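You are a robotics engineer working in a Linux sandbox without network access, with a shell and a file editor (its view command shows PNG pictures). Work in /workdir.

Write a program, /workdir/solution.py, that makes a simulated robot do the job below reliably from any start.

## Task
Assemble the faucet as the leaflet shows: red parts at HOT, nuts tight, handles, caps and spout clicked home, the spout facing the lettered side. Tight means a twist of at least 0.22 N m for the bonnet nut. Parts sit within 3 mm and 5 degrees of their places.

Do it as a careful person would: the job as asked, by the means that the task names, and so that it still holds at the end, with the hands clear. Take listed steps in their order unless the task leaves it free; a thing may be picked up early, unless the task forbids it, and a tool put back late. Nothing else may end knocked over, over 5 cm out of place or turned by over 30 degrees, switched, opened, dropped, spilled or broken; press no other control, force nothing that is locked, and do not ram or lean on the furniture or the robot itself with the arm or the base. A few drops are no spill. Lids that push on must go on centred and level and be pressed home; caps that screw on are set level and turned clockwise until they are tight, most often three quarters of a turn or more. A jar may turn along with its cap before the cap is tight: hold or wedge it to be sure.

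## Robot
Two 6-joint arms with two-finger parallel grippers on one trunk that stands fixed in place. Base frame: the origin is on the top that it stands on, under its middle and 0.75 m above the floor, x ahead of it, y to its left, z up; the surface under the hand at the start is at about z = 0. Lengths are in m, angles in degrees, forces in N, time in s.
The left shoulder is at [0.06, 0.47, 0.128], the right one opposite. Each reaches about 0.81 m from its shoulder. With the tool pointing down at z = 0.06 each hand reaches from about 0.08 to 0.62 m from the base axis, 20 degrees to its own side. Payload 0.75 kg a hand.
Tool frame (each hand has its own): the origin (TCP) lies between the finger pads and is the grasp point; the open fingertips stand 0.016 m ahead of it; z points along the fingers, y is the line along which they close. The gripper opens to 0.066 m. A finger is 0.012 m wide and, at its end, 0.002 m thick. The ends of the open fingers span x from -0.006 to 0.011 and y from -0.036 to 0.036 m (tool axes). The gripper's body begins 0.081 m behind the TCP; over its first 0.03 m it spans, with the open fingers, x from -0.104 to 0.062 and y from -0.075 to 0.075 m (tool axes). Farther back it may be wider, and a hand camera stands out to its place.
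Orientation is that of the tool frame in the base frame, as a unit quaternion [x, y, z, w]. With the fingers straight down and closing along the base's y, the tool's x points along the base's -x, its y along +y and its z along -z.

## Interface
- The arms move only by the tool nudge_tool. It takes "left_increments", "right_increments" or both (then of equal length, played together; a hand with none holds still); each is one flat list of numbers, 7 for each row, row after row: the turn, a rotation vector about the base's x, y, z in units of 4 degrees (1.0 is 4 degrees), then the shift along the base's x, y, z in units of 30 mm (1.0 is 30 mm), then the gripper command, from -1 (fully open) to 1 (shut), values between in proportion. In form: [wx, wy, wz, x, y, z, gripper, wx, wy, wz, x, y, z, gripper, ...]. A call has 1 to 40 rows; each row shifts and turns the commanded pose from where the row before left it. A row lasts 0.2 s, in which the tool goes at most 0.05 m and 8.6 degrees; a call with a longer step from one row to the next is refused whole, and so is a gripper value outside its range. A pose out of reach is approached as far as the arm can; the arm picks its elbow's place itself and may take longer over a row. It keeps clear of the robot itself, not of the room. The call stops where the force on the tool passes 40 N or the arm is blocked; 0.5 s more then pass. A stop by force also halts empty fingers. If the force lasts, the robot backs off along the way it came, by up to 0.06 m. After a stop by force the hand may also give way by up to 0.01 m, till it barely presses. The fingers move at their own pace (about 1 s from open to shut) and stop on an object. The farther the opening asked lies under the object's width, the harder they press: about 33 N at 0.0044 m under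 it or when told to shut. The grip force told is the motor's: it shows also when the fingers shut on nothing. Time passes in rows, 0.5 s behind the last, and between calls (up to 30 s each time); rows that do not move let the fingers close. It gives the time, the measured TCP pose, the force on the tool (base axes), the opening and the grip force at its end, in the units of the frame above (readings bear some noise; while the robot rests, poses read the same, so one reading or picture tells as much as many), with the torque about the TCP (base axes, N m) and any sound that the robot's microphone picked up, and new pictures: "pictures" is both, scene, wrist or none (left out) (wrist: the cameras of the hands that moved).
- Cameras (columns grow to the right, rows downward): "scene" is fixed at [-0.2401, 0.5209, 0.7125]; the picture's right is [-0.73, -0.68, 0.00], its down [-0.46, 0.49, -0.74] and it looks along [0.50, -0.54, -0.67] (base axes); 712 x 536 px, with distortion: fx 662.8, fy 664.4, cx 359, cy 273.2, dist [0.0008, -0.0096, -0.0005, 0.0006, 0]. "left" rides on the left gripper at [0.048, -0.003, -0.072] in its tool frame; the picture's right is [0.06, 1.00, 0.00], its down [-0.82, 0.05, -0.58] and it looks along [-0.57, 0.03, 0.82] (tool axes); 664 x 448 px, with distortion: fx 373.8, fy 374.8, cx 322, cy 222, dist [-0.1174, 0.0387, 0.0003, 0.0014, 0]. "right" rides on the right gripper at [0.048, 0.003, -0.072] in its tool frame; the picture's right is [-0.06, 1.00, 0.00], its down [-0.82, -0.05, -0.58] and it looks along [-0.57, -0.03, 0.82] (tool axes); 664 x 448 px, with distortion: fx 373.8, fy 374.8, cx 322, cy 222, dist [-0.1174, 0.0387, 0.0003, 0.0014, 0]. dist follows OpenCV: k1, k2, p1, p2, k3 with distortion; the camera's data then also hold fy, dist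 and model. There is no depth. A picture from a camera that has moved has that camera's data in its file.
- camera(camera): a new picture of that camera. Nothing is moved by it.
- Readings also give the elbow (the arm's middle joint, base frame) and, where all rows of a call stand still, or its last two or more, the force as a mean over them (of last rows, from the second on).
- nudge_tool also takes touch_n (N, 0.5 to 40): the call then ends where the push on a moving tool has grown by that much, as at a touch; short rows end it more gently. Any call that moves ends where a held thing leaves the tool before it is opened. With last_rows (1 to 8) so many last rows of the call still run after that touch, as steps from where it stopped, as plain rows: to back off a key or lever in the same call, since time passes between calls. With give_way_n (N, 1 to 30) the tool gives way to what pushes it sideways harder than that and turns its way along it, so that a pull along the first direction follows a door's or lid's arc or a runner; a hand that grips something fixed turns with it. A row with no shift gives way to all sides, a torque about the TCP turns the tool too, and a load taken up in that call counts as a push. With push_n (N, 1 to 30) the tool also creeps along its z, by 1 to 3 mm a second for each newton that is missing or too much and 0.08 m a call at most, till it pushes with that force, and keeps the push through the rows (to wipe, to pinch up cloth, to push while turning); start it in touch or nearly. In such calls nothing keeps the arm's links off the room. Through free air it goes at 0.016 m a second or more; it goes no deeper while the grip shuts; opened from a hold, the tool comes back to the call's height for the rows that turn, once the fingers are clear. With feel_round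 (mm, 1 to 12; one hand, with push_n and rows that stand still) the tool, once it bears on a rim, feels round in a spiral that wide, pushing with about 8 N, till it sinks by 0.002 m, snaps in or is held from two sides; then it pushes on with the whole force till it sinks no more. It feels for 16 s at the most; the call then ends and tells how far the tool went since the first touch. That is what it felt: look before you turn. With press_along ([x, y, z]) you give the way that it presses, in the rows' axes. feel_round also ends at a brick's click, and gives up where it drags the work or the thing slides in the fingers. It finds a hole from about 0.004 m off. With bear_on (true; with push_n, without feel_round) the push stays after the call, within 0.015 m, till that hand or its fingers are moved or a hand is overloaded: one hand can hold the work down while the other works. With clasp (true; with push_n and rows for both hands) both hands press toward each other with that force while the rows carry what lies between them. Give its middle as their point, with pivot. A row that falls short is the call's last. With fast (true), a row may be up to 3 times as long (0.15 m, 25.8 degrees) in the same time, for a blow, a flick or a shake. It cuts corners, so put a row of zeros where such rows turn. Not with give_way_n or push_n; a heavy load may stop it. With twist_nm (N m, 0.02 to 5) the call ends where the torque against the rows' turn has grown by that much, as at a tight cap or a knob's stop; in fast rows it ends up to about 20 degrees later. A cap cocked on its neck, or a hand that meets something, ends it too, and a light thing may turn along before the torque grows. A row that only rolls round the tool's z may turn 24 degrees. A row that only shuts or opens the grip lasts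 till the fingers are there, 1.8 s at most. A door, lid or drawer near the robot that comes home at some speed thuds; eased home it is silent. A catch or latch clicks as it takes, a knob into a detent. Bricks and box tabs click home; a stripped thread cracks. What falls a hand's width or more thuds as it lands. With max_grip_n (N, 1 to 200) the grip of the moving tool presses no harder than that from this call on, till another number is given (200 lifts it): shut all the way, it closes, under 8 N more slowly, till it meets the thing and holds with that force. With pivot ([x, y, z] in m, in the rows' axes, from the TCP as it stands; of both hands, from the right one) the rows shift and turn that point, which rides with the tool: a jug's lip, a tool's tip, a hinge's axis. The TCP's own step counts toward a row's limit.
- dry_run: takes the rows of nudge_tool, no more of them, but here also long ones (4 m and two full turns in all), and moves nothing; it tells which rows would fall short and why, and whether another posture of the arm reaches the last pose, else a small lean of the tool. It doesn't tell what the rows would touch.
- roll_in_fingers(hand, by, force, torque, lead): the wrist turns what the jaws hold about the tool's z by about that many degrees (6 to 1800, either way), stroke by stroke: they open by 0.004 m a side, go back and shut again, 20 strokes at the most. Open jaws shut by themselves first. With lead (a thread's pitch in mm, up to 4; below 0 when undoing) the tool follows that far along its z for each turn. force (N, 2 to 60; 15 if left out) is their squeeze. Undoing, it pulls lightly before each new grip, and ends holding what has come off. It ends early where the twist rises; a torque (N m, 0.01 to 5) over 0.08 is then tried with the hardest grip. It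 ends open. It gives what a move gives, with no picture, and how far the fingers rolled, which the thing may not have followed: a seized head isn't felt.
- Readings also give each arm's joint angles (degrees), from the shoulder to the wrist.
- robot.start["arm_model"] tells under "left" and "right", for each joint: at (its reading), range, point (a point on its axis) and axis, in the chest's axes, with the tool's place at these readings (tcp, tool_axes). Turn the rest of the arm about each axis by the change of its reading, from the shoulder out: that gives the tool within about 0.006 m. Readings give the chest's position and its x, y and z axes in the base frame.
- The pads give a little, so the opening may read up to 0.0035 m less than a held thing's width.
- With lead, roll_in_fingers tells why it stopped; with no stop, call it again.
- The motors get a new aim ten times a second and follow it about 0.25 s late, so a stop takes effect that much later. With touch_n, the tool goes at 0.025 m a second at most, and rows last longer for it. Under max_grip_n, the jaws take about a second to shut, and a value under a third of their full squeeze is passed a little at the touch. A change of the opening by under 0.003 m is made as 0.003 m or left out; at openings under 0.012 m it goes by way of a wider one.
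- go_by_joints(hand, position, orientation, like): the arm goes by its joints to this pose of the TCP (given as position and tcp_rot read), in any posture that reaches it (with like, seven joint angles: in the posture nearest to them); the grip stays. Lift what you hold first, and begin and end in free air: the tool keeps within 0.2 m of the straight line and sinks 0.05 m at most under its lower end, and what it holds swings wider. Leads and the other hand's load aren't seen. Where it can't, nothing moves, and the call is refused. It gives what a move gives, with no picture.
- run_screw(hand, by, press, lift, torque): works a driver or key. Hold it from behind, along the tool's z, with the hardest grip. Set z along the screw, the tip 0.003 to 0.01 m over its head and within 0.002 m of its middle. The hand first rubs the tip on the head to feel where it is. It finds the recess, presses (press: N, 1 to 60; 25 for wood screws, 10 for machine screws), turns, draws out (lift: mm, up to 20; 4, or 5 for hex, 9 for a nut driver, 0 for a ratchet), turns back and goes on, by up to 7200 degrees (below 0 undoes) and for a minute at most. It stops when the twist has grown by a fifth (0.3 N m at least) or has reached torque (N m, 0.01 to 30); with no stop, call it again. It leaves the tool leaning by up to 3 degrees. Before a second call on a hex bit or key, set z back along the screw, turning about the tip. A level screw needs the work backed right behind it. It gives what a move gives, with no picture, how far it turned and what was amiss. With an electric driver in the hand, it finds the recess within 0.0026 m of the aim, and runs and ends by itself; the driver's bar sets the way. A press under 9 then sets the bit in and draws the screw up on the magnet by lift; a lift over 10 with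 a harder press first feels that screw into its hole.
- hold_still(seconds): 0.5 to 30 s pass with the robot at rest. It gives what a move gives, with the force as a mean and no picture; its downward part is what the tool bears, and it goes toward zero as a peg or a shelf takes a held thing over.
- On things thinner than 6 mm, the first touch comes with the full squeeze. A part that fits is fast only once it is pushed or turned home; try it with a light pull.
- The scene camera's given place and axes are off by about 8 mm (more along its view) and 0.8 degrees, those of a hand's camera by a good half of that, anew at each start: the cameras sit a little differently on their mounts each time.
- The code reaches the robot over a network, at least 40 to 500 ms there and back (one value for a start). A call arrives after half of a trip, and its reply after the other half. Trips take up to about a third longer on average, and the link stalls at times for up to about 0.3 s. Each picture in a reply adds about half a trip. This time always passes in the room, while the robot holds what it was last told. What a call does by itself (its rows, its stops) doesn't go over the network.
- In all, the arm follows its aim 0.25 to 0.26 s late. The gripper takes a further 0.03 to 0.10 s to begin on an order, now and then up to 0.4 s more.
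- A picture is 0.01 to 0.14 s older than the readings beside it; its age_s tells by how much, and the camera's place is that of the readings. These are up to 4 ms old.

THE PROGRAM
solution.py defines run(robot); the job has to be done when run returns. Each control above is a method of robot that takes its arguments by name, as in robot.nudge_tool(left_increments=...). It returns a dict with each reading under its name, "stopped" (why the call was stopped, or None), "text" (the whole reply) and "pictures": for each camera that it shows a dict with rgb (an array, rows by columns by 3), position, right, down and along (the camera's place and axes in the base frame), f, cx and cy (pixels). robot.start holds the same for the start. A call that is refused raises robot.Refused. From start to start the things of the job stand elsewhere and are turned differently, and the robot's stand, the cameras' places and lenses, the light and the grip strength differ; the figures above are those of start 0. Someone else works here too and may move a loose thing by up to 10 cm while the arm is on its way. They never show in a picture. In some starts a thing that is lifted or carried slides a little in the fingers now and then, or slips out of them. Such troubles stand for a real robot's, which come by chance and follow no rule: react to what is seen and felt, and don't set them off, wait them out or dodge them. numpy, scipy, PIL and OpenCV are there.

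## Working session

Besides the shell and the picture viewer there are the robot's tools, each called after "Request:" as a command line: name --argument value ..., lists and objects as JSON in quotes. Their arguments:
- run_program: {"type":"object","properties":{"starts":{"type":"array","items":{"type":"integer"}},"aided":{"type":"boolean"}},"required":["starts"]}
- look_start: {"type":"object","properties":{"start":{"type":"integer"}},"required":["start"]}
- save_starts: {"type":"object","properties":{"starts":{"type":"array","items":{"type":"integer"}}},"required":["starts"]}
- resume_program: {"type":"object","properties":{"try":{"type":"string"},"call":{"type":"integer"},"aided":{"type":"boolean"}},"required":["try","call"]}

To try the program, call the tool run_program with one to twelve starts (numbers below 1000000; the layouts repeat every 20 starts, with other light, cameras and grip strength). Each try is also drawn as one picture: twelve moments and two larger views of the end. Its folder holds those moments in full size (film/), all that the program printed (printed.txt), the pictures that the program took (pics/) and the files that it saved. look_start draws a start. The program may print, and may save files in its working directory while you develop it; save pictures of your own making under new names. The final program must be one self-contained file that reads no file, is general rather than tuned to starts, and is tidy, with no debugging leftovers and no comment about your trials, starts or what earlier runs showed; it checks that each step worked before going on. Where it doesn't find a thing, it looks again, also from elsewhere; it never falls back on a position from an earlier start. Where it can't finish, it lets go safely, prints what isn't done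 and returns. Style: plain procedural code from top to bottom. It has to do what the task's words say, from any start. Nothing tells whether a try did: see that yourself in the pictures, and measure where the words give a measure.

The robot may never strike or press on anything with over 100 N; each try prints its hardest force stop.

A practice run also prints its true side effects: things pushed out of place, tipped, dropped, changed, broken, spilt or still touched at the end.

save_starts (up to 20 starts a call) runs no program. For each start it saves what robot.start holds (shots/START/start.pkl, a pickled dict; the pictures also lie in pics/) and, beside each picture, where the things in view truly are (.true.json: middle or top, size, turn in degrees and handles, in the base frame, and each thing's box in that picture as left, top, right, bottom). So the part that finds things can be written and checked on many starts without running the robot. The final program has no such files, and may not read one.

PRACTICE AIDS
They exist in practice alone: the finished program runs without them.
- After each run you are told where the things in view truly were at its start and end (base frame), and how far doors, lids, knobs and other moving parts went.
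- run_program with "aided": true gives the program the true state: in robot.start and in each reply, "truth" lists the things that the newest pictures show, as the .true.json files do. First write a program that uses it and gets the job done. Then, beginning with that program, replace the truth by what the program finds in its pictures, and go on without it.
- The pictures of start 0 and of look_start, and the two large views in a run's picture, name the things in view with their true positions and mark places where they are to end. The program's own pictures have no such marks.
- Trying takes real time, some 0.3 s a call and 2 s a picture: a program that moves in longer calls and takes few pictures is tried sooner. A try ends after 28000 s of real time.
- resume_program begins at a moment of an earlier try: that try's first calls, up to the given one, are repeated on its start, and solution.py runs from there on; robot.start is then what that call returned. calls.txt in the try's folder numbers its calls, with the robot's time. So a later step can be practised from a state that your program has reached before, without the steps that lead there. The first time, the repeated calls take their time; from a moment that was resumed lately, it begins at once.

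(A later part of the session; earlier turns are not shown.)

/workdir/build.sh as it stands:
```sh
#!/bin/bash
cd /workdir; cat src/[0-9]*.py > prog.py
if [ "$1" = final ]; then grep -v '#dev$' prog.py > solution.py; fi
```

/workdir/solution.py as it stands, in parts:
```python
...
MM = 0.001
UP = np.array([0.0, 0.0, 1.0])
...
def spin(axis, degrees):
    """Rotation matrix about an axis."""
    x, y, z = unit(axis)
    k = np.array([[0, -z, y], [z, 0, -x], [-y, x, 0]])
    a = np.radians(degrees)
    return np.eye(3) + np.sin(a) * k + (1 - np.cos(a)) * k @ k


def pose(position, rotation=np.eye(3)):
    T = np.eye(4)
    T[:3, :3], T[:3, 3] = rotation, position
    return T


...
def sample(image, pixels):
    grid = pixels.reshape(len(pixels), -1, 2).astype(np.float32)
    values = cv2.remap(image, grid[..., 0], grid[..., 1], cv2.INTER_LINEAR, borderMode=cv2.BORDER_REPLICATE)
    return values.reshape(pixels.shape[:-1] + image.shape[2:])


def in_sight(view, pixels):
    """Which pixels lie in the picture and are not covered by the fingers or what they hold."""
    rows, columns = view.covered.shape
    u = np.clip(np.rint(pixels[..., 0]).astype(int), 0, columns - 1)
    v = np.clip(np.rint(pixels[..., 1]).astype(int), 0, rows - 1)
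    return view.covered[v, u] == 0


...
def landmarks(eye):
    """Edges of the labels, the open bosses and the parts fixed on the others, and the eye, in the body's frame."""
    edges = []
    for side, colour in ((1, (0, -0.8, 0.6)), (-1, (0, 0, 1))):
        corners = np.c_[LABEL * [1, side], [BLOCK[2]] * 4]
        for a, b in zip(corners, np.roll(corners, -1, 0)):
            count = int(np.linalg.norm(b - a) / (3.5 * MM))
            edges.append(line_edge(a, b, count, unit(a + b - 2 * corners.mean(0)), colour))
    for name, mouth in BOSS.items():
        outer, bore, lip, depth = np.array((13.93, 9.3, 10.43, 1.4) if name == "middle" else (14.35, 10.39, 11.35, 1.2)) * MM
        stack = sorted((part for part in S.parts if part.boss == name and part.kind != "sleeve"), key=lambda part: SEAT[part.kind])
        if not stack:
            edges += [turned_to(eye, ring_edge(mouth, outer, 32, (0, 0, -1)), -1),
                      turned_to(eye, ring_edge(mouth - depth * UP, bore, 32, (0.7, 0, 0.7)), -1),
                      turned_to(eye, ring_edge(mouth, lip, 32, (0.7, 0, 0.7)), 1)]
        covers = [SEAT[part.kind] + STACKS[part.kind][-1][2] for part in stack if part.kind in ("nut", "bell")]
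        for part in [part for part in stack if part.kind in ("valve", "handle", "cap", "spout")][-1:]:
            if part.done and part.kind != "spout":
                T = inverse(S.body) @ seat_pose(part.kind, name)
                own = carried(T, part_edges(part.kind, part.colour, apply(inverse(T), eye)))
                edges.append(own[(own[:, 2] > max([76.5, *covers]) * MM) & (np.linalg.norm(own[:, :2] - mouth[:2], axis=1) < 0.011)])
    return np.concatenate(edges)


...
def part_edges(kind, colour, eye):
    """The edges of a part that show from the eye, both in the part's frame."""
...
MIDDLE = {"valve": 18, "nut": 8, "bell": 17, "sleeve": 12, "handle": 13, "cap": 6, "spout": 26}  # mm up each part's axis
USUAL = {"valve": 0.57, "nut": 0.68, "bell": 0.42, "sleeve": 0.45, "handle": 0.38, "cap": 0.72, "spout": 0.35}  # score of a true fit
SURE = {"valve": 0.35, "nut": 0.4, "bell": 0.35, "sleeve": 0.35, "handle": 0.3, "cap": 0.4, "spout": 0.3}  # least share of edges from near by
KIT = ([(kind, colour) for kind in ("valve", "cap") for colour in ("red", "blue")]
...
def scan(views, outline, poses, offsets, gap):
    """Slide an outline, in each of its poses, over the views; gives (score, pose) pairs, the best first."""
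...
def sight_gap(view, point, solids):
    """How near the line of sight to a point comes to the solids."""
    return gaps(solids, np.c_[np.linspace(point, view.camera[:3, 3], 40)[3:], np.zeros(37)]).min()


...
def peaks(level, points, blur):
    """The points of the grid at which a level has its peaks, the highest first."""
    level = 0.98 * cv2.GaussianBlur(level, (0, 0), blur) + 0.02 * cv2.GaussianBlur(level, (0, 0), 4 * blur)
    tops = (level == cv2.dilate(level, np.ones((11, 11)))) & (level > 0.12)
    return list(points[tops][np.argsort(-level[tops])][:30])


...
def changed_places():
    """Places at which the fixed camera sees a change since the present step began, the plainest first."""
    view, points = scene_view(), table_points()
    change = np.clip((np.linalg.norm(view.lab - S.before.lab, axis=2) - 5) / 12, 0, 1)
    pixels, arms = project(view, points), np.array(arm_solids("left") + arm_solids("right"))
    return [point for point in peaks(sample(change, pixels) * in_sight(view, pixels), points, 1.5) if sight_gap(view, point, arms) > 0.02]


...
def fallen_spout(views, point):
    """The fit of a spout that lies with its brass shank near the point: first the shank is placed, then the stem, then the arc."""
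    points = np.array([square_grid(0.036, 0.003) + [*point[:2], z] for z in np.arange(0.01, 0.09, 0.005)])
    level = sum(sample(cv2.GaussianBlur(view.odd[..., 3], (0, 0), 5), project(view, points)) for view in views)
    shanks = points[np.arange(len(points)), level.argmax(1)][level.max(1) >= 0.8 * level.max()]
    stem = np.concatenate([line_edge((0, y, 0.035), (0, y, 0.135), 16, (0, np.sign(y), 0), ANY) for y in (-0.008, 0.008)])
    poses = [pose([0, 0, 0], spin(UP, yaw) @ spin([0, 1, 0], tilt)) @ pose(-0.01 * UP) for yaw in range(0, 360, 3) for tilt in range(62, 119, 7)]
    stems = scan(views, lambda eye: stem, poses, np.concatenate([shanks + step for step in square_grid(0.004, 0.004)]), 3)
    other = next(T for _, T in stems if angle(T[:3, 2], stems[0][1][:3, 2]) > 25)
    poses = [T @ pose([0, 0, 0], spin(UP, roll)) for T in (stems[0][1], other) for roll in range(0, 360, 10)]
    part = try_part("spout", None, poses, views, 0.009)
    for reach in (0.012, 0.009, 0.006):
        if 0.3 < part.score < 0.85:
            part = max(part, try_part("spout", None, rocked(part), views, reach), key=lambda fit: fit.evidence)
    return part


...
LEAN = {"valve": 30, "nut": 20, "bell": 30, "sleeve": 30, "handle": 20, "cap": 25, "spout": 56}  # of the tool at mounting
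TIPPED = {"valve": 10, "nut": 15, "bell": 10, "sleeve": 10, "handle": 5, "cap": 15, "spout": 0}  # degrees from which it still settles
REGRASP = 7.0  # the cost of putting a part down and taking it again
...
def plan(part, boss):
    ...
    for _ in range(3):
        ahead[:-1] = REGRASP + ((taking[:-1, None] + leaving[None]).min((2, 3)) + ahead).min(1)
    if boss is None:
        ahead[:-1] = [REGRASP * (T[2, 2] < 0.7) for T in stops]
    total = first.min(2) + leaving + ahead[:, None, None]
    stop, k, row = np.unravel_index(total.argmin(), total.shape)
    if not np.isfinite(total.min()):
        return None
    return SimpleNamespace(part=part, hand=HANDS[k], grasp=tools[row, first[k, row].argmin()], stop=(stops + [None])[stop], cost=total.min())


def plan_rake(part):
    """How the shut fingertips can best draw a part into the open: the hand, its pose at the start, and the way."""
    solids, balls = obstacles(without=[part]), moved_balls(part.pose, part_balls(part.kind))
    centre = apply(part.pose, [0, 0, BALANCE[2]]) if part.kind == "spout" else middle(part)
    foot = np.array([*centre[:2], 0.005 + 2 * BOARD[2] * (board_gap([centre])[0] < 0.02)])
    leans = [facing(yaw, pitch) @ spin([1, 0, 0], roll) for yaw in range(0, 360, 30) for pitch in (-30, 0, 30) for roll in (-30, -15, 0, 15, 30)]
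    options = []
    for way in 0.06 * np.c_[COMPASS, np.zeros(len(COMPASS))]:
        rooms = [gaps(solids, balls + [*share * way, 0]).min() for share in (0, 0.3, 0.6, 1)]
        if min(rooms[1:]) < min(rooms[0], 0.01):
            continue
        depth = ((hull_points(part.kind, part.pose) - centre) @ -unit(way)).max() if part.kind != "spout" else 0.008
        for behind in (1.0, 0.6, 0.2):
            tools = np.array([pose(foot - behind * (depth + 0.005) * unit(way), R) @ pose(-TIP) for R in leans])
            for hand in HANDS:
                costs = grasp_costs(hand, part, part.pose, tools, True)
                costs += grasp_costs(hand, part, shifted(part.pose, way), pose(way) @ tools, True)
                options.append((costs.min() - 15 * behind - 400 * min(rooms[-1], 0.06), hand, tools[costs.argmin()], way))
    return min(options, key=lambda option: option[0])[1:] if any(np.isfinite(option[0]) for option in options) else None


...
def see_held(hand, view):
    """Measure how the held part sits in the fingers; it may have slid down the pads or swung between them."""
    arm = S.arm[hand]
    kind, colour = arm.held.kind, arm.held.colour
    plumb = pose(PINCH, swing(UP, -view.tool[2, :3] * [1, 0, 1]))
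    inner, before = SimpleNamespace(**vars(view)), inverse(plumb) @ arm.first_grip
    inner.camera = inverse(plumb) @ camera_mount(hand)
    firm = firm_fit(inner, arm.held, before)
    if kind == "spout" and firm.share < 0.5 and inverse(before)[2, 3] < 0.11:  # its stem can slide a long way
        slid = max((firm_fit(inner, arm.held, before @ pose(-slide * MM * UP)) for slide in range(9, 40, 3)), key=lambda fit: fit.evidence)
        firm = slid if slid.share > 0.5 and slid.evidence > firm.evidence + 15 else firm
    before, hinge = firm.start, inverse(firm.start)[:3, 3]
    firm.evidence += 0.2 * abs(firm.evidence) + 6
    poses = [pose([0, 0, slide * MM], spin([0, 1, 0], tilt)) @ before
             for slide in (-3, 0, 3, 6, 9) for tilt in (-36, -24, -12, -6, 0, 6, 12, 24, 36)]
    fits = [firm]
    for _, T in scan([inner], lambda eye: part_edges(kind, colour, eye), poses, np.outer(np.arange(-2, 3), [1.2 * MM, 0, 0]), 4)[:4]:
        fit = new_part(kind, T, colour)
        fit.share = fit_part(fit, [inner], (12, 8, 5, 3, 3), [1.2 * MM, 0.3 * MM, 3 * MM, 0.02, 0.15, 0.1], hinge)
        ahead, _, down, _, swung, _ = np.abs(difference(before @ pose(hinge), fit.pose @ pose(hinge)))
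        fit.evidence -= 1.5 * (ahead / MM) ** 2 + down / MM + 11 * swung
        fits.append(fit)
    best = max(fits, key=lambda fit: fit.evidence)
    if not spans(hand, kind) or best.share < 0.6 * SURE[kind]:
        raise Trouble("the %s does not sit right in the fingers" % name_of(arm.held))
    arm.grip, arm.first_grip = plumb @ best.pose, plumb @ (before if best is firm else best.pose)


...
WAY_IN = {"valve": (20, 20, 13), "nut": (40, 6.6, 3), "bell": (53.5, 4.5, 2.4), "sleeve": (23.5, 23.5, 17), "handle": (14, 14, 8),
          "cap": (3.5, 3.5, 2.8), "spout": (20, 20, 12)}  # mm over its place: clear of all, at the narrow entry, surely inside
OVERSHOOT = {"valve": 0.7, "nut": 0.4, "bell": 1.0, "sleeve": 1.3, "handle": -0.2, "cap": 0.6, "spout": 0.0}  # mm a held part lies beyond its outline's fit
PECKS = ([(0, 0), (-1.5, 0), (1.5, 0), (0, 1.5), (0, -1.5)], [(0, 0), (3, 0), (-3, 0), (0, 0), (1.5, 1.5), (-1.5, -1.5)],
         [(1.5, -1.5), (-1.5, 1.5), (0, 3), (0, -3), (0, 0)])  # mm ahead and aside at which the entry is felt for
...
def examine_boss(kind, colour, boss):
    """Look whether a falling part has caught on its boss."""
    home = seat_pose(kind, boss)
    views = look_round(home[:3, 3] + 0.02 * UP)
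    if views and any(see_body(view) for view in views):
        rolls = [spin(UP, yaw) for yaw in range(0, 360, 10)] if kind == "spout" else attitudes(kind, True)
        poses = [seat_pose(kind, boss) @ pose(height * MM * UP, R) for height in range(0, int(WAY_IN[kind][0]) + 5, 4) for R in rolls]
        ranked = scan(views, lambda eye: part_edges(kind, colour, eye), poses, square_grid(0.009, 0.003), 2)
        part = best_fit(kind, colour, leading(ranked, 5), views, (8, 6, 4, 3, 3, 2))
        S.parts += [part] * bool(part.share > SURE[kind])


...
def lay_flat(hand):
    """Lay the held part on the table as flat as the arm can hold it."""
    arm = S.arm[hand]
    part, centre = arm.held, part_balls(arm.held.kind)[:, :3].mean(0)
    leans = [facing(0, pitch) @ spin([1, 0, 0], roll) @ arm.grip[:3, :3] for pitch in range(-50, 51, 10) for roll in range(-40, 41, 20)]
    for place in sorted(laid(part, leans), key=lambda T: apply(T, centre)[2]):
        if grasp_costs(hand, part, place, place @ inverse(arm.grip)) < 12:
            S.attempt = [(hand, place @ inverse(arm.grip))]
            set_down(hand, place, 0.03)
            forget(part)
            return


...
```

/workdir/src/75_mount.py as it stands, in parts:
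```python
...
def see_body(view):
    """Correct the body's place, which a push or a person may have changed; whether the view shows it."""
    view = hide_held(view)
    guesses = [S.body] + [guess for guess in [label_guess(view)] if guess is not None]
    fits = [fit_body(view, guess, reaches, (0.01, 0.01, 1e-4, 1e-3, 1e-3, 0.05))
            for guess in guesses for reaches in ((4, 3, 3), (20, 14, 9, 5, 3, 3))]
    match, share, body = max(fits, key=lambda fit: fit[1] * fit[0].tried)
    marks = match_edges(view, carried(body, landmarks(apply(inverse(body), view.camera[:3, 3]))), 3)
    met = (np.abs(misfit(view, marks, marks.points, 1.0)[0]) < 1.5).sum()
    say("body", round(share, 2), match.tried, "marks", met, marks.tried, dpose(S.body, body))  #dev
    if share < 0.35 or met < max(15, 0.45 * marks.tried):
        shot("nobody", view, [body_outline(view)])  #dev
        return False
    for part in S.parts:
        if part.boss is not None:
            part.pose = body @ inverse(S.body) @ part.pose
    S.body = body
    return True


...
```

```bash
cd /workdir && cp solution.py tmp/before_wrap.py && python3 - <<'E'
import glob
R=[
('''                edges.append(own[(own[:, 2] > max([76.5, *covers]) * MM) & (np.linalg.norm(own[:, :2] - mouth[:2], axis=1) < 0.011)])''',
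 '''                edges.append(own[(own[:, 2] > max([76.5, *covers]) * MM)
                                 & (np.linalg.norm(own[:, :2] - mouth[:2], axis=1) < 0.011)])'''),
('''USUAL = {"valve": 0.57, "nut": 0.68, "bell": 0.42, "sleeve": 0.45, "handle": 0.38, "cap": 0.72, "spout": 0.35}  # score of a true fit''',
 '''# the score of a true fit, and the least share of a part's edges that has to show from near by
USUAL = {"valve": 0.57, "nut": 0.68, "bell": 0.42, "sleeve": 0.45, "handle": 0.38, "cap": 0.72, "spout": 0.35}'''),
('''"spout": 0.3}  # least share of edges from near by''','''"spout": 0.3}'''),
('''    return [point for point in peaks(sample(change, pixels) * in_sight(view, pixels), points, 1.5) if sight_gap(view, point, arms) > 0.02]''',
 '''    return [point for point in peaks(sample(change, pixels) * in_sight(view, pixels), points, 1.5)
            if sight_gap(view, point, arms) > 0.02]'''),
(''' @ pose(-0.01 * UP) for yaw in range(0, 360, 3) for tilt in range(62, 119, 7)]''',
 ''' @ pose(-0.01 * UP)
             for yaw in range(0, 360, 3) for tilt in range(62, 119, 7)]'''),
('''TIPPED = {"valve": 10, "nut": 15, "bell": 10, "sleeve": 10, "handle": 5, "cap": 15, "spout": 0}  # degrees from which it still settles''',
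 '''TIPPED = {"valve": 10, "nut": 15, "bell": 10, "sleeve": 10, "handle": 5, "cap": 15, "spout": 0}  # from which it still settles'''),
('''grasp=tools[row, first[k, row].argmin()], stop=(stops + [None])[stop], cost=total.min())''',
 '''grasp=tools[row, first[k, row].argmin()],
                           stop=(stops + [None])[stop], cost=total.min())'''),
(''' @ spin([1, 0, 0], roll) for yaw in range(0, 360, 30) for pitch in (-30, 0, 30) for roll in (-30, -15, 0, 15, 30)]''',
 ''' @ spin([1, 0, 0], roll)
             for yaw in range(0, 360, 30) for pitch in (-30, 0, 30) for roll in (-30, -15, 0, 15, 30)]'''),
(''' for slide in range(9, 40, 3)), key=lambda fit: fit.evidence)''',''' for slide in range(9, 40, 3)),
                   key=lambda fit: fit.evidence)'''),
('''    for _, T in scan([inner], lambda eye: part_edges(kind, colour, eye), poses, np.outer(np.arange(-2, 3), [1.2 * MM, 0, 0]), 4)[:4]:''',
 '''    for _, T in scan([inner], lambda eye: part_edges(kind, colour, eye), poses,
                     np.outer(np.arange(-2, 3), [1.2 * MM, 0, 0]), 4)[:4]:'''),
('''OVERSHOOT = {"valve": 0.7, "nut": 0.4, "bell": 1.0, "sleeve": 1.3, "handle": -0.2, "cap": 0.6, "spout": 0.0}  # mm a held part lies beyond its outline's fit''',
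 '''OVERSHOOT = {"valve": 0.7, "nut": 0.4, "bell": 1.0, "sleeve": 1.3, "handle": -0.2, "cap": 0.6,
             "spout": 0.0}  # mm by which a held part lies beyond its outline's fit'''),
(''' @ pose(height * MM * UP, R) for height in range(0, int(WAY_IN[kind][0]) + 5, 4) for R in rolls]''',
 ''' @ pose(height * MM * UP, R)
                 for height in range(0, int(WAY_IN[kind][0]) + 5, 4) for R in rolls]'''),
(''' @ arm.grip[:3, :3] for pitch in range(-50, 51, 10) for roll in range(-40, 41, 20)]''',
 ''' @ arm.grip[:3, :3]
             for pitch in range(-50, 51, 10) for roll in range(-40, 41, 20)]'''),
]
F={p:open(p).read() for p in glob.glob('src/*.py')}
for a,b in R:
    hit=[p for p in F if a in F[p]]; assert len(hit)==1 and F[hit[0]].count(a)==1,a
    F[hit[0]]=F[hit[0]].replace(a,b)
for p,s in F.items(): open(p,'w').write(s)
E
./build.sh final && python3 - <<'E'
import ast,builtins,re
a,b=(ast.parse(open(f).read()) for f in ('tmp/before_wrap.py','solution.py'))
print('same code:',ast.dump(a)==ast.dump(b))
src=open('solution.py').read()
stores={n.id for n in ast.walk(b) if isinstance(n,ast.Name) and not isinstance(n.ctx,ast.Load)}|{n.name for n in ast.walk(b) if isinstance(n,(ast.FunctionDef,ast.ClassDef))}|{n.arg for n in ast.walk(b) if isinstance(n,ast.arg)}|{'np','cv2','Rotation','SimpleNamespace','trouble'}
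loads={n.id for n in ast.walk(b) if isinstance(n,ast.Name) and isinstance(n.ctx,ast.Load)}
print('undefined',loads-stores-set(dir(builtins)))
top=[n.name for n in b.body if isinstance(n,(ast.FunctionDef,ast.ClassDef))]+[t.id for n in b.body if isinstance(n,ast.Assign) for t in n.targets]
print('unused top',[t for t in top if t not in loads],'dups',{t for t in top if top.count(t)>1})
for f in [n for n in ast.walk(b) if isinstance(n,ast.FunctionDef)]:
    st={n.id for n in ast.walk(f) if isinstance(n,ast.Name) and isinstance(n.ctx,ast.Store)}|{n.arg for n in f.args.args}; ld={n.id for n in ast.walk(f) if isinstance(n,ast.Name) and isinstance(n.ctx,ast.Load)}
    if st-ld-{'_'}: print(f.name,st-ld-{'_'})
print(max(map(len,src.split('\n'))), re.findall(r'.*(?:open\(|truth|print\(|#dev|\n\n\n\n).*',src))
E
grep -n "#" solution.py | cut -c1-150 | sed 's/^\([0-9]*\):.*# /\1 # /' | head -90; tail -22 solution.py
```

```text
same code: True
undefined set()
unused top ['run'] dups set()
see_body {'match'}
132 ['        print("Stopped, because %s." % (trouble or "parts keep coming loose"))', '        print("Not done: %s." % ", ".join("%s (%s)" % (kind, boss) for kind, _, boss in undone()))']
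18 # what the program knows about the robot and the work
29 # ---------------------------------------------------------------- geometry
102 # ---------------------------------------------------------------- the arms
105 # how far each command must lead its joint, per metre of the hand's lever
106 # the same for friction: fixed and per metre
107 # reluctance to use each joint for a fine correction
108 # N m per radian
110 # the elbow's offset from the upper arm's line
383 # ---------------------------------------------------------------- pictures and edges
385 # an edge whose colours on either side are not known
527 # ---------------------------------------------------------------- the faucet body and the calibration
529 # half width, half length, height
532 # the middle of each mouth, in the body's frame
706 # ---------------------------------------------------------------- the parts
708 # A part's frame has its origin in the middle of its foot and z along its axis. Sizes are in mm.
712 # turned pieces: material, then (radius, height) from the foot up; a third number marks a crease
722 # radius and height of the dark openings
835 # ---------------------------------------------------------------- clearance and routes
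839 # x, y beyond the pad, z, radius
844 # how far an elbow may lean out beyond its shoulder, where a wall may be
846 # walls and the far corners of the counter: x and y from the body, half sizes
1033 # ---------------------------------------------------------------- getting to know the robot and the table
1035 # where the body is looked for: x, y to the hand's own side, and the pitch of the tool
1077 # ---------------------------------------------------------------- finding things on the table
1079 # half sizes of a parts board
1080 # where the spout stands on the trim board
1081 # mm up each part's axis
1082 # the score of a true fit, and the least share of a part's edges that has to show from near by
1087 # the tilt of a handle that rests upside down on two knobs
1088 # the way up, in its own frame, of a spout that lies on its side
1089 # about where the spout balances
1091 # half width, length up its face, lean
1425 # ---------------------------------------------------------------- planning how to take a part and where to put it
1427 # the point between the fingertips that meets the part's axis
1428 # the end of the shut fingers
1430 # mm up the axis where it is held, its width there
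1431 # mm, of the foot
1432 # of the tool at mounting
1433 # from which it still settles
1434 # the cost of putting a part down and taking it again
1454 # its collar has to show in the hand's camera
1490 # its knobs bar the way from the side
1643 # ---------------------------------------------------------------- taking parts and putting them down
1737 # its stem can slide a long way
1818 # a tilted handle's knobs would catch on half open fingers
1880 # ---------------------------------------------------------------- mounting parts on the body
1883 # mm over its place: clear of all, at the narrow entry, surely inside
1885 # mm by which a held part lies beyond its outline's fit
1887 # mm ahead and aside at which the entry is felt for
1888 # the hardest push, in N, on the parts that click home
1889 # degrees by which a spout leans towards its outlet until it has clicked
2016 # it may have twisted in the fingers, so it is to be looked at before it clicks
2153 # ---------------------------------------------------------------- the job
    """Leave both hands well away from the work."""
    for hand in HANDS:
        S.arm[hand].opening = OPEN if S.arm[hand].held is None else 0.0
        park(hand)


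def undone():
    """The steps of the leaflet that are still to be done."""
    done = [(part.kind, part.colour, part.boss) for part in S.parts if part.done]
    return [step for step in STEPS if step not in done]


def run(robot):
    begin(robot)
    trouble = insist(first_look)
    for _ in range(2 * len(STEPS)):
        if undone() and trouble is None:
            trouble = insist(note_table) or insist(mount, *undone()[0])
    if undone():
        print("Stopped, because %s." % (trouble or "parts keep coming loose"))
        print("Not done: %s." % ", ".join("%s (%s)" % (kind, boss) for kind, _, boss in undone()))
    insist(clear_away)
```

```bash
cd /workdir && sed -i 's/    match, share, body = max(fits, key=lambda fit: fit\[1\] \* fit\[0\].tried)/    _, share, body = max(fits, key=lambda fit: fit[1] * fit[0].tried)/; s/say("body", round(share, 2), match.tried, /say("body", round(share, 2), _.tried, /' src/75_mount.py && ./build.sh final && python3 -c "import solution" && cp solution.py bak/final3.py && cp -r src bak/c17 && md5sum solution.py
```

```text
0803a3e7068628f6e5b3c2d7c3cfd866  solution.py
```

Request:
run_program --starts '[300,301,304,306,308,311,312,314,315,316,318,319]'

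```text
start 300: the program ran to its end; ended at 1784 s after 1001 calls; force stops 0; side effects: none; picture: runs/045_start300/film.png
truly, at the start (base frame, m): faucet body middle [0.26, -0.02, 0.04], turned -90.0 degrees; hot valve middle [0.354, 0.219, 0.035], turned -69.0 degrees; bell cover middle [0.415, 0.171, 0.026], turned -165.0 degrees; cold valve middle [0.185, 0.178, 0.035], turned 103.0 degrees; bell cover middle [0.158, 0.317, 0.024], turned -9.0 degrees; spout sleeve middle [0.206, -0.391, 0.02], turned -84.0 degrees; bonnet nut middle [0.279, 0.159, 0.016], turned 32.0 degrees; cross handle middle [0.268, -0.214, 0.021], turned 102.0 degrees; hot index cap middle [0.174, -0.305, 0.015], turned -168.0 degrees; bonnet nut middle [0.285, 0.235, 0.016], turned -23.0 degrees; cross handle middle [0.319, -0.381, 0.021], turned -112.0 degrees; cold index cap middle [0.15, -0.238, 0.007], turned 45.0 degrees; gooseneck spout middle [0.388, -0.277, 0.104], turned 1.0 degrees; faucet valve board middle [0.295, 0.27, 0.004], turned -90.0 degrees; faucet leaflet middle [0.564, -0.023, 0.133], turned -90.0 degrees; faucet trim board middle [0.298, -0.304, 0.015], turned -89.0 degrees
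truly, at the end (base frame, m): faucet body middle [0.261, -0.019, 0.04], turned -89.0 degrees; bell cover middle [0.26, 0.083, 0.074], turned -121.0 degrees; bell cover middle [0.263, -0.12, 0.074], turned 34.0 degrees; spout sleeve middle [0.261, -0.019, 0.068], turned -157.0 degrees; cross handle middle [0.26, 0.082, 0.109], turned -89.0 degrees; hot index cap middle [0.26, 0.082, 0.125], turned 119.0 degrees; cross handle middle [0.262, -0.121, 0.109], turned -90.0 degrees; gooseneck spout middle [0.215, -0.02, 0.155], turned -89.0 degrees; faucet trim board middle [0.298, -0.304, 0.015], turned -89.0 degrees; faucet valve board middle [0.295, 0.27, 0.004], turned -90.0 degrees; checked towel middle [0.591, 0.454, 0.019], its own corners [[0.552, 0.556, 0.001], [0.499, 0.461, 0.001], [0.669, 0.401, 0.01], [0.672, 0.435, 0.001]], 22% lying open; salt mill middle [0.64, -0.55, 0.09], turned -90.0 degrees

start 301: the program ran to its end; ended at 2239 s after 916 calls; force stops 0; side effects: none; picture: runs/045_start301/film.png
truly, at the start (base frame, m): faucet body middle [0.31, -0.07, 0.04], turned -90.0 degrees; hot valve middle [0.453, 0.306, 0.035], turned 9.0 degrees; bell cover middle [0.47, 0.236, 0.026], turned -138.0 degrees; cold valve middle [0.422, 0.052, 0.01], turned 2.0 degrees; bell cover middle [0.269, 0.139, 0.026], turned -177.0 degrees; spout sleeve middle [0.223, -0.451, 0.02], turned -1.0 degrees; bonnet nut middle [0.365, 0.204, 0.016], turned -24.0 degrees; cross handle middle [0.361, -0.294, 0.021], turned -97.0 degrees; hot index cap middle [0.231, -0.378, 0.015], turned -86.0 degrees; bonnet nut middle [0.321, 0.289, 0.016], turned -7.0 degrees; cross handle middle [0.327, -0.44, 0.021], turned 83.0 degrees; cold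 index cap middle [0.277, -0.278, 0.015], turned -97.0 degrees; gooseneck spout middle [0.444, -0.351, 0.104], turned -7.0 degrees; faucet valve board middle [0.345, 0.223, 0.004], turned -90.0 degrees; faucet leaflet middle [0.621, -0.035, 0.133], turned -91.0 degrees; faucet trim board middle [0.352, -0.363, 0.015], turned -97.0 degrees
truly, at the end (base frame, m): faucet body middle [0.308, -0.07, 0.04], turned -91.0 degrees; bell cover middle [0.307, -0.172, 0.074], turned -158.0 degrees; cold valve middle [0.307, -0.172, 0.083], turned -52.0 degrees; bell cover middle [0.31, 0.03, 0.074], turned -157.0 degrees; spout sleeve middle [0.308, -0.071, 0.068], turned -99.0 degrees; cross handle middle [0.502, -0.148, 0.014], turned -49.0 degrees; hot index cap middle [0.231, -0.378, 0.015], turned -86.0 degrees; cross handle middle [0.309, 0.031, 0.109], turned 87.0 degrees; cold index cap middle [0.277, -0.278, 0.015], turned -97.0 degrees; gooseneck spout middle [0.444, -0.351, 0.104], turned -7.0 degrees; faucet trim board middle [0.352, -0.363, 0.015], turned -97.0 degrees; faucet valve board middle [0.345, 0.223, 0.004], turned -90.0 degrees; checked towel middle [0.641, 0.404, 0.019], its own corners [[0.602, 0.506, 0.001], [0.549, 0.411, 0.001], [0.719, 0.351, 0.01], [0.722, 0.385, 0.001]], 22% lying open
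Stopped, because the handle is not where it was.
Not done: handle (cold), cap (hot), cap (cold), spout (middle).

start 304: the program ran to its end; ended at 1558 s after 890 calls; force stops 0; side effects: none; picture: runs/045_start304/film.png
truly, at the start (base frame, m): faucet body middle [0.324, -0.067, 0.04], turned -84.0 degrees; hot valve middle [0.365, 0.147, 0.035], turned 60.0 degrees; bell cover middle [0.43, 0.15, 0.026], turned -90.0 degrees; cold valve middle [0.466, 0.209, 0.035], turned -62.0 degrees; bell cover middle [0.408, 0.22, 0.026], turned -166.0 degrees; spout sleeve middle [0.219, -0.385, 0.018], turned 110.0 degrees; bonnet nut middle [0.312, 0.228, 0.016], turned 49.0 degrees; cross handle middle [0.311, -0.302, 0.021], turned -12.0 degrees; hot index cap middle [0.273, -0.382, 0.015], turned -83.0 degrees; bonnet nut middle [0.297, 0.32, 0.016], turned -74.0 degrees; cross handle middle [0.382, -0.387, 0.021], turned 79.0 degrees; cold index cap middle [0.213, -0.327, 0.011], turned -101.0 degrees; gooseneck spout middle [0.446, -0.352, 0.104], turned 7.0 degrees; faucet valve board middle [0.345, 0.22, 0.004], turned -90.0 degrees; faucet leaflet middle [0.615, -0.07, 0.133], turned -90.0 degrees; faucet trim board middle [0.36, -0.387, 0.015], turned -83.0 degrees
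truly, at the end (base frame, m): faucet body middle [0.319, -0.067, 0.04], turned -83.0 degrees; hot valve middle [0.308, 0.033, 0.083], turned 52.0 degrees; bell cover middle [0.307, 0.034, 0.074], turned -127.0 degrees; bell cover middle [0.331, -0.168, 0.074], turned -178.0 degrees; spout sleeve middle [0.319, -0.067, 0.068], turned 52.0 degrees; cross handle middle [0.308, 0.034, 0.109], turned -84.0 degrees; hot index cap middle [0.308, 0.034, 0.125], turned -106.0 degrees; cross handle middle [0.331, -0.168, 0.109], turned -174.0 degrees; cold index cap middle [0.331, -0.168, 0.125], turned 5.0 degrees; gooseneck spout middle [0.273, -0.073, 0.155], turned -83.0 degrees; faucet trim board middle [0.358, -0.387, 0.015], turned -83.0 degrees; faucet valve board middle [0.345, 0.22, 0.004], turned -90.0 degrees; faucet leaflet middle [0.615, -0.07, 0.133], turned -90.0 degrees

start 306: the program ran to its end; ended at 1713 s after 954 calls; force stops 0; side effects: none; picture: runs/045_start306/film.png
truly, at the start (base frame, m): faucet body middle [0.321, 0.036, 0.04], turned -89.0 degrees; hot valve middle [0.329, 0.414, 0.035], turned 99.0 degrees; bell cover middle [0.439, 0.446, 0.026], turned -114.0 degrees; cold valve middle [0.416, 0.331, 0.035], turned -164.0 degrees; bell cover middle [0.245, 0.389, 0.026], turned -49.0 degrees; spout sleeve middle [0.289, -0.39, 0.02], turned 112.0 degrees; bonnet nut middle [0.309, 0.236, 0.016], turned 91.0 degrees; cross handle middle [0.356, -0.216, 0.021], turned -93.0 degrees; hot index cap middle [0.196, -0.225, 0.007], turned -20.0 degrees; bonnet nut middle [0.333, 0.291, 0.016], turned 83.0 degrees; cross handle middle [0.352, -0.311, 0.021], turned -93.0 degrees; cold index cap middle [0.284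, -0.206, 0.015], turned 131.0 degrees; gooseneck spout middle [0.444, -0.266, 0.104], turned -3.0 degrees; faucet valve board middle [0.344, 0.33, 0.004], turned -88.0 degrees; faucet trim board middle [0.353, -0.286, 0.015], turned -93.0 degrees; checked towel middle [0.641, 0.504, 0.019], its own corners [[0.602, 0.606, 0.001], [0.549, 0.511, 0.001], [0.719, 0.451, 0.01], [0.722, 0.485, 0.001]], 22% lying open
truly, at the end (base frame, m): faucet body middle [0.314, 0.039, 0.04], turned -87.0 degrees; bell cover middle [0.319, -0.063, 0.074], turned -140.0 degrees; bell cover middle [0.309, 0.141, 0.074], turned -114.0 degrees; spout sleeve middle [0.314, 0.038, 0.068], turned -169.0 degrees; cross handle middle [0.309, 0.14, 0.109], turned 93.0 degrees; cross handle middle [0.319, -0.063, 0.109], turned 2.0 degrees; cold index cap middle [0.319, -0.063, 0.125], turned -176.0 degrees; gooseneck spout middle [0.268, 0.038, 0.155], turned -89.0 degrees; faucet valve board middle [0.344, 0.33, 0.004], turned -88.0 degrees; faucet trim board middle [0.352, -0.286, 0.015], turned -93.0 degrees; checked towel middle [0.641, 0.504, 0.019], its own corners [[0.602, 0.606, 0.001], [0.549, 0.511, 0.001], [0.719, 0.451, 0.01], [0.722, 0.485, 0.001]], 22% lying open

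start 308: the program ran to its end; ended at 1774 s after 991 calls; force stops 0; side effects: none; picture: runs/045_start308/film.png
truly, at the start (base frame, m): faucet body middle [0.31, -0.07, 0.04], turned -90.0 degrees; hot valve middle [0.328, 0.277, 0.035], turned -10.0 degrees; bell cover middle [0.267, 0.263, 0.026], turned 41.0 degrees; cold valve middle [0.415, 0.298, 0.035], turned -112.0 degrees; bell cover middle [0.245, 0.177, 0.026], turned 87.0 degrees; spout sleeve middle [0.23, -0.483, 0.017], turned -177.0 degrees; bonnet nut middle [0.365, 0.129, 0.016], turned 107.0 degrees; cross handle middle [0.3, -0.275, 0.021], turned 148.0 degrees; hot index cap middle [0.275, -0.389, 0.015], turned 95.0 degrees; bonnet nut middle [0.356, 0.201, 0.016], turned 25.0 degrees; cold index cap middle [0.232, -0.302, 0.012], turned 83.0 degrees; gooseneck spout middle [0.456, -0.352, 0.104], turned -3.0 degrees; faucet valve board middle [0.345, 0.22, 0.004], turned -90.0 degrees; faucet leaflet middle [0.614, -0.122, 0.133], turned -90.0 degrees; faucet trim board middle [0.365, -0.372, 0.015], turned -93.0 degrees
truly, at the end (base frame, m): faucet body middle [0.299, -0.066, 0.04], turned -86.0 degrees; bell cover middle [0.307, -0.168, 0.074], turned 112.0 degrees; cold valve middle [0.306, -0.168, 0.083], turned 117.0 degrees; bell cover middle [0.291, 0.036, 0.074], turned 75.0 degrees; spout sleeve middle [0.299, -0.067, 0.068], turned 108.0 degrees; cross handle middle [0.291, 0.035, 0.109], turned 5.0 degrees; hot index cap middle [0.291, 0.035, 0.125], turned 96.0 degrees; cross handle middle [0.306, -0.168, 0.109], turned -176.0 degrees; cold index cap middle [0.306, -0.168, 0.125], turned -25.0 degrees; gooseneck spout middle [0.252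, -0.07, 0.155], turned -85.0 degrees; faucet trim board middle [0.364, -0.372, 0.015], turned -93.0 degrees; faucet valve board middle [0.345, 0.22, 0.004], turned -90.0 degrees; faucet leaflet middle [0.614, -0.122, 0.133], turned -90.0 degrees; checked towel middle [0.641, 0.404, 0.019], its own corners [[0.602, 0.506, 0.001], [0.548, 0.411, 0.001], [0.719, 0.351, 0.01], [0.722, 0.385, 0.001]], 22% lying open

start 311: the program ran to its end; ended at 1870 s after 944 calls; force stops 0; side effects: none; picture: runs/045_start311/film.png
truly, at the start (base frame, m): faucet body middle [0.31, -0.12, 0.04], turned -90.0 degrees; hot valve middle [0.338, 0.035, 0.028], turned -156.0 degrees; bell cover middle [0.408, 0.073, 0.026], turned 83.0 degrees; cold valve middle [0.238, 0.243, 0.035], turned 144.0 degrees; bell cover middle [0.239, 0.074, 0.026], turned -145.0 degrees; spout sleeve middle [0.205, -0.528, 0.017], turned 176.0 degrees; bonnet nut middle [0.313, 0.105, 0.016], turned -8.0 degrees; cross handle middle [0.366, -0.36, 0.021], turned 89.0 degrees; hot index cap middle [0.3, -0.416, 0.015], turned 179.0 degrees; bonnet nut middle [0.343, 0.243, 0.016], turned 153.0 degrees; cross handle middle [0.358, -0.483, 0.021], turned -77.0 degrees; cold index cap middle [0.225, -0.335, 0.015], turned 135.0 degrees; gooseneck spout middle [0.435, -0.385, 0.104], turned 0.0 degrees; faucet valve board middle [0.338, 0.174, 0.004], turned -87.0 degrees; faucet trim board middle [0.345, -0.41, 0.015], turned -90.0 degrees; faucet leaflet middle [0.614, -0.049, 0.133], turned -91.0 degrees
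truly, at the end (base frame, m): faucet body middle [0.307, -0.121, 0.04], turned -89.0 degrees; bell cover middle [0.309, -0.223, 0.074], turned 113.0 degrees; bell cover middle [0.305, -0.019, 0.074], turned -143.0 degrees; spout sleeve middle [0.307, -0.121, 0.068], turned 145.0 degrees; bonnet nut middle [0.305, -0.019, 0.073], turned -159.0 degrees; cross handle middle [0.309, -0.223, 0.109], turned -2.0 degrees; hot index cap middle [0.305, -0.019, 0.125], turned -84.0 degrees; bonnet nut middle [0.309, -0.223, 0.073], turned 124.0 degrees; cross handle middle [0.305, -0.019, 0.109], turned 0.0 degrees; cold index cap middle [0.309, -0.223, 0.125], turned 148.0 degrees; gooseneck spout middle [0.261, -0.122, 0.155], turned -89.0 degrees; faucet trim board middle [0.344, -0.41, 0.015], turned -90.0 degrees; faucet valve board middle [0.338, 0.174, 0.004], turned -87.0 degrees; checked towel middle [0.641, 0.354, 0.019], its own corners [[0.602, 0.456, 0.001], [0.549, 0.361, 0.001], [0.719, 0.301, 0.01], [0.722, 0.335, 0.001]], 22% lying open

start 312: the program ran to its end; ended at 1646 s after 962 calls; force stops 0; side effects: none; picture: runs/045_start312/film.png
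truly, at the start (base frame, m): faucet body middle [0.31, -0.07, 0.04], turned -90.0 degrees; hot valve middle [0.435, 0.237, 0.035], turned 136.0 degrees; bell cover middle [0.415, 0.11, 0.026], turned -123.0 degrees; cold valve middle [0.239, 0.276, 0.035], turned -119.0 degrees; bell cover middle [0.4, 0.325, 0.026], turned -12.0 degrees; spout sleeve middle [0.247, -0.414, 0.02], turned -89.0 degrees; bonnet nut middle [0.33, 0.112, 0.016], turned 27.0 degrees; cross handle middle [0.33, -0.288, 0.021], turned -89.0 degrees; hot index cap middle [0.261, -0.36, 0.015], turned -133.0 degrees; bonnet nut middle [0.333, 0.275, 0.016], turned 115.0 degrees; cross handle middle [0.337, -0.405, 0.021], turned 12.0 degrees; cold index cap middle [0.241, -0.243, 0.015], turned -26.0 degrees; gooseneck spout middle [0.42, -0.332, 0.104], turned 1.0 degrees; faucet valve board middle [0.345, 0.22, 0.004], turned -90.0 degrees; faucet leaflet middle [0.603, 0.004, 0.133], turned -92.0 degrees; faucet trim board middle [0.331, -0.358, 0.015], turned -89.0 degrees
truly, at the end (base frame, m): faucet body middle [0.308, -0.07, 0.04], turned -91.0 degrees; bell cover middle [0.31, 0.032, 0.074], turned -150.0 degrees; bell cover middle [0.307, -0.173, 0.074], turned 34.0 degrees; spout sleeve middle [0.308, -0.071, 0.068], turned -60.0 degrees; cross handle middle [0.31, 0.031, 0.109], turned -91.0 degrees; hot index cap middle [0.31, 0.031, 0.125], turned -166.0 degrees; cross handle middle [0.307, -0.172, 0.109], turned 89.0 degrees; cold index cap middle [0.307, -0.172, 0.125], turned -83.0 degrees; gooseneck spout middle [0.262, -0.069, 0.155], turned -91.0 degrees; faucet trim board middle [0.331, -0.358, 0.015], turned -89.0 degrees; faucet valve board middle [0.345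, 0.22, 0.004], turned -90.0 degrees; checked towel middle [0.641, 0.404, 0.019], its own corners [[0.602, 0.506, 0.001], [0.548, 0.411, 0.001], [0.719, 0.351, 0.01], [0.722, 0.385, 0.001]], 22% lying open

start 314: the program ran to its end; ended at 1498 s after 836 calls; force stops 0; side effects: none; picture: runs/045_start314/film.png
truly, at the start (base frame, m): faucet body middle [0.31, -0.07, 0.04], turned -90.0 degrees; hot valve middle [0.243, 0.106, 0.035], turned 34.0 degrees; bell cover middle [0.466, 0.263, 0.026], turned 61.0 degrees; cold valve middle [0.296, 0.085, 0.029], turned -37.0 degrees; bell cover middle [0.229, 0.248, 0.026], turned 177.0 degrees; spout sleeve middle [0.368, -0.487, 0.02], turned 57.0 degrees; bonnet nut middle [0.312, 0.169, 0.016], turned -58.0 degrees; cross handle middle [0.367, -0.299, 0.021], turned 3.0 degrees; hot index cap middle [0.231, -0.36, 0.015], turned -15.0 degrees; bonnet nut middle [0.343, 0.302, 0.016], turned -48.0 degrees; cross handle middle [0.377, -0.411, 0.021], turned 2.0 degrees; cold index cap middle [0.281, -0.313, 0.015], turned -137.0 degrees; gooseneck spout middle [0.446, -0.344, 0.104], turned 0.0 degrees; faucet leaflet middle [0.619, -0.059, 0.133], turned -92.0 degrees; faucet valve board middle [0.34, 0.224, 0.004], turned -88.0 degrees; faucet trim board middle [0.356, -0.368, 0.015], turned -90.0 degrees
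truly, at the end (base frame, m): faucet body middle [0.308, -0.069, 0.04], turned -90.0 degrees; bell cover middle [0.309, 0.031, 0.074], turned 15.0 degrees; bell cover middle [0.307, -0.172, 0.074], turned -122.0 degrees; spout sleeve middle [0.308, -0.07, 0.068], turned -178.0 degrees; cross handle middle [0.308, 0.032, 0.109], turned -1.0 degrees; hot index cap middle [0.308, 0.032, 0.125], turned 105.0 degrees; cross handle middle [0.307, -0.171, 0.109], turned -89.0 degrees; cold index cap middle [0.307, -0.171, 0.125], turned -158.0 degrees; gooseneck spout middle [0.261, -0.068, 0.155], turned -91.0 degrees; faucet trim board middle [0.356, -0.368, 0.015], turned -90.0 degrees; faucet valve board middle [0.34, 0.224, 0.004], turned -88.0 degrees; checked towel middle [0.641, 0.404, 0.019], its own corners [[0.602, 0.506, 0.001], [0.549, 0.411, 0.001], [0.719, 0.351, 0.01], [0.722, 0.385, 0.001]], 22% lying open

start 315: the program ran to its end; ended at 1544 s after 943 calls; force stops 0; side effects: none; picture: runs/045_start315/film.png
truly, at the start (base frame, m): faucet body middle [0.26, -0.12, 0.04], turned -90.0 degrees; hot valve middle [0.396, 0.111, 0.035], turned -101.0 degrees; bell cover middle [0.436, 0.223, 0.023], turned -56.0 degrees; spout sleeve middle [0.252, -0.523, 0.02], turned -80.0 degrees; bonnet nut middle [0.346, 0.103, 0.016], turned -18.0 degrees; cross handle middle [0.306, -0.331, 0.021], turned 65.0 degrees; hot index cap middle [0.177, -0.396, 0.015], turned 168.0 degrees; bonnet nut middle [0.346, 0.188, 0.016], turned 150.0 degrees; cross handle middle [0.278, -0.426, 0.021], turned -140.0 degrees; cold index cap middle [0.212, -0.311, 0.015], turned 3.0 degrees; gooseneck spout middle [0.392, -0.405, 0.104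], turned -3.0 degrees; faucet valve board middle [0.295, 0.17, 0.004], turned -90.0 degrees; faucet leaflet middle [0.582, -0.169, 0.133], turned -90.0 degrees; faucet trim board middle [0.301, -0.425, 0.015], turned -93.0 degrees; checked towel middle [0.591, 0.354, 0.019], its own corners [[0.552, 0.456, 0.001], [0.498, 0.361, 0.001], [0.669, 0.301, 0.01], [0.672, 0.335, 0.001]], 22% lying open
truly, at the end (base frame, m): faucet body middle [0.26, -0.12, 0.04], turned -90.0 degrees; bell cover middle [0.26, -0.222, 0.074], turned -156.0 degrees; bell cover middle [0.26, -0.019, 0.074], turned -129.0 degrees; spout sleeve middle [0.26, -0.12, 0.068], turned 30.0 degrees; cross handle middle [0.26, -0.222, 0.109], turned 89.0 degrees; hot index cap middle [0.26, -0.018, 0.125], turned 87.0 degrees; cross handle middle [0.26, -0.018, 0.109], turned -90.0 degrees; cold index cap middle [0.26, -0.222, 0.125], turned -43.0 degrees; gooseneck spout middle [0.213, -0.119, 0.155], turned -91.0 degrees; faucet trim board middle [0.299, -0.426, 0.015], turned -93.0 degrees; faucet valve board middle [0.295, 0.17, 0.004], turned -90.0 degrees; faucet leaflet middle [0.582, -0.169, 0.133], turned -90.0 degrees; checked towel middle [0.591, 0.354, 0.019], its own corners [[0.552, 0.456, 0.001], [0.498, 0.361, 0.001], [0.669, 0.301, 0.01], [0.672, 0.335, 0.001]], 22% lying open

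start 316: the program ran to its end; ended at 1971 s after 1101 calls; force stops 0; side effects: none; picture: runs/045_start316/film.png
truly, at the start (base frame, m): faucet body middle [0.282, -0.108, 0.04], turned -93.0 degrees; hot valve middle [0.319, 0.134, 0.035], turned 106.0 degrees; bell cover middle [0.421, 0.046, 0.022], turned -81.0 degrees; cold valve middle [0.272, 0.203, 0.035], turned 97.0 degrees; bell cover middle [0.342, 0.259, 0.026], turned -132.0 degrees; spout sleeve middle [0.149, -0.322, 0.017], turned -178.0 degrees; bonnet nut middle [0.315, 0.078, 0.016], turned -128.0 degrees; cross handle middle [0.278, -0.346, 0.021], turned -133.0 degrees; hot index cap middle [0.214, -0.383, 0.015], turned 164.0 degrees; bonnet nut middle [0.248, 0.255, 0.016], turned 84.0 degrees; cross handle middle [0.25, -0.506, 0.021], turned 112.0 degrees; cold index cap middle [0.203, -0.324, 0.015], turned -136.0 degrees; gooseneck spout middle [0.387, -0.387, 0.104], turned 4.0 degrees; faucet valve board middle [0.295, 0.17, 0.004], turned -90.0 degrees; faucet leaflet middle [0.571, -0.083, 0.133], turned -89.0 degrees; faucet trim board middle [0.299, -0.418, 0.015], turned -86.0 degrees
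truly, at the end (base frame, m): faucet body middle [0.281, -0.115, 0.04], turned -93.0 degrees; hot valve middle [0.287, -0.014, 0.083], turned 78.0 degrees; bell cover middle [0.276, -0.218, 0.074], turned -43.0 degrees; bell cover middle [0.287, -0.015, 0.074], turned -172.0 degrees; spout sleeve middle [0.281, -0.115, 0.068], turned -62.0 degrees; bonnet nut middle [0.287, -0.014, 0.073], turned 63.0 degrees; cross handle middle [0.287, -0.014, 0.109], turned -94.0 degrees; hot index cap middle [0.287, -0.014, 0.125], turned 71.0 degrees; bonnet nut middle [0.275, -0.217, 0.073], turned -133.0 degrees; cross handle middle [0.275, -0.217, 0.109], turned 178.0 degrees; cold index cap middle [0.275, -0.217, 0.125], turned -124.0 degrees; gooseneck spout middle [0.235, -0.112, 0.155], turned -94.0 degrees; faucet trim board middle [0.298, -0.418, 0.015], turned -85.0 degrees; faucet valve board middle [0.295, 0.17, 0.004], turned -90.0 degrees; checked towel middle [0.591, 0.354, 0.019], its own corners [[0.552, 0.456, 0.001], [0.498, 0.361, 0.001], [0.669, 0.301, 0.01], [0.672, 0.335, 0.001]], 22% lying open; faucet leaflet middle [0.571, -0.083, 0.133], turned -89.0 degrees

start 318: the program ran to its end; ended at 1861 s after 882 calls; force stops 0; side effects: none; picture: runs/045_start318/film.png
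truly, at the start (base frame, m): faucet body middle [0.31, -0.07, 0.04], turned -90.0 degrees; hot valve middle [0.255, 0.283, 0.035], turned -171.0 degrees; bell cover middle [0.261, 0.178, 0.026], turned 162.0 degrees; cold valve middle [0.339, 0.225, 0.035], turned 84.0 degrees; bell cover middle [0.318, 0.294, 0.026], turned 3.0 degrees; bonnet nut middle [0.376, 0.148, 0.016], turned -31.0 degrees; cross handle middle [0.332, -0.315, 0.021], turned -89.0 degrees; hot index cap middle [0.256, -0.341, 0.015], turned -92.0 degrees; bonnet nut middle [0.387, 0.319, 0.016], turned -126.0 degrees; cross handle middle [0.328, -0.472, 0.021], turned 67.0 degrees; cold index cap middle [0.205, -0.286, 0.011], turned -27.0 degrees; gooseneck spout middle [0.431, -0.337, 0.104], turned -2.0 degrees; faucet valve board middle [0.357, 0.223, 0.004], turned -85.0 degrees; faucet leaflet middle [0.615, -0.07, 0.133], turned -90.0 degrees; faucet trim board middle [0.34, -0.359, 0.015], turned -92.0 degrees
truly, at the end (base frame, m): faucet body middle [0.31, -0.074, 0.04], turned -89.0 degrees; bell cover middle [0.308, 0.027, 0.074], turned 114.0 degrees; bell cover middle [0.312, -0.176, 0.074], turned -145.0 degrees; spout sleeve middle [0.31, -0.074, 0.068], turned 60.0 degrees; cross handle middle [0.313, -0.175, 0.109], turned -90.0 degrees; hot index cap middle [0.308, 0.028, 0.125], turned -4.0 degrees; cross handle middle [0.308, 0.028, 0.109], turned -179.0 degrees; cold index cap middle [0.313, -0.175, 0.125], turned 77.0 degrees; gooseneck spout middle [0.264, -0.075, 0.155], turned -88.0 degrees; faucet trim board middle [0.339, -0.359, 0.015], turned -92.0 degrees; faucet valve board middle [0.357, 0.223, 0.004], turned -85.0 degrees; checked towel middle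 [0.641, 0.404, 0.019], its own corners [[0.602, 0.506, 0.001], [0.549, 0.411, 0.001], [0.719, 0.351, 0.01], [0.722, 0.385, 0.001]], 22% lying open; faucet leaflet middle [0.615, -0.07, 0.133], turned -90.0 degrees

start 319: the program ran to its end; ended at 1713 s after 970 calls; force stops 0; side effects: none; picture: runs/045_start319/film.png
truly, at the start (base frame, m): faucet body middle [0.31, 0.03, 0.04], turned -90.0 degrees; hot valve middle [0.444, 0.344, 0.035], turned 85.0 degrees; bell cover middle [0.4, 0.25, 0.026], turned -120.0 degrees; cold valve middle [0.227, 0.335, 0.035], turned 100.0 degrees; bell cover middle [0.487, 0.287, 0.023], turned 82.0 degrees; spout sleeve middle [0.407, -0.37, 0.02], turned 37.0 degrees; bonnet nut middle [0.315, 0.219, 0.016], turned 139.0 degrees; cross handle middle [0.346, -0.196, 0.021], turned -90.0 degrees; hot index cap middle [0.185, -0.264, 0.007], turned 100.0 degrees; bonnet nut middle [0.341, 0.41, 0.016], turned 164.0 degrees; cross handle middle [0.346, -0.291, 0.021], turned -90.0 degrees; cold index cap middle [0.225, -0.159, 0.015], turned 139.0 degrees; gooseneck spout middle [0.436, -0.241, 0.104], turned 0.0 degrees; faucet valve board middle [0.345, 0.32, 0.004], turned -90.0 degrees; faucet trim board middle [0.346, -0.266, 0.015], turned -90.0 degrees; faucet leaflet middle [0.614, -0.022, 0.133], turned -91.0 degrees
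truly, at the end (base frame, m): faucet body middle [0.306, 0.029, 0.04], turned -88.0 degrees; bell cover middle [0.302, 0.132, 0.074], turned 178.0 degrees; bell cover middle [0.309, -0.072, 0.074], turned 17.0 degrees; spout sleeve middle [0.306, 0.03, 0.068], turned 53.0 degrees; cross handle middle [0.302, 0.131, 0.109], turned 1.0 degrees; hot index cap middle [0.302, 0.131, 0.125], turned -56.0 degrees; cross handle middle [0.309, -0.072, 0.109], turned 1.0 degrees; cold index cap middle [0.309, -0.072, 0.125], turned 133.0 degrees; gooseneck spout middle [0.259, 0.029, 0.155], turned -89.0 degrees; faucet valve board middle [0.345, 0.32, 0.004], turned -90.0 degrees; faucet trim board middle [0.346, -0.266, 0.015], turned -90.0 degrees
```

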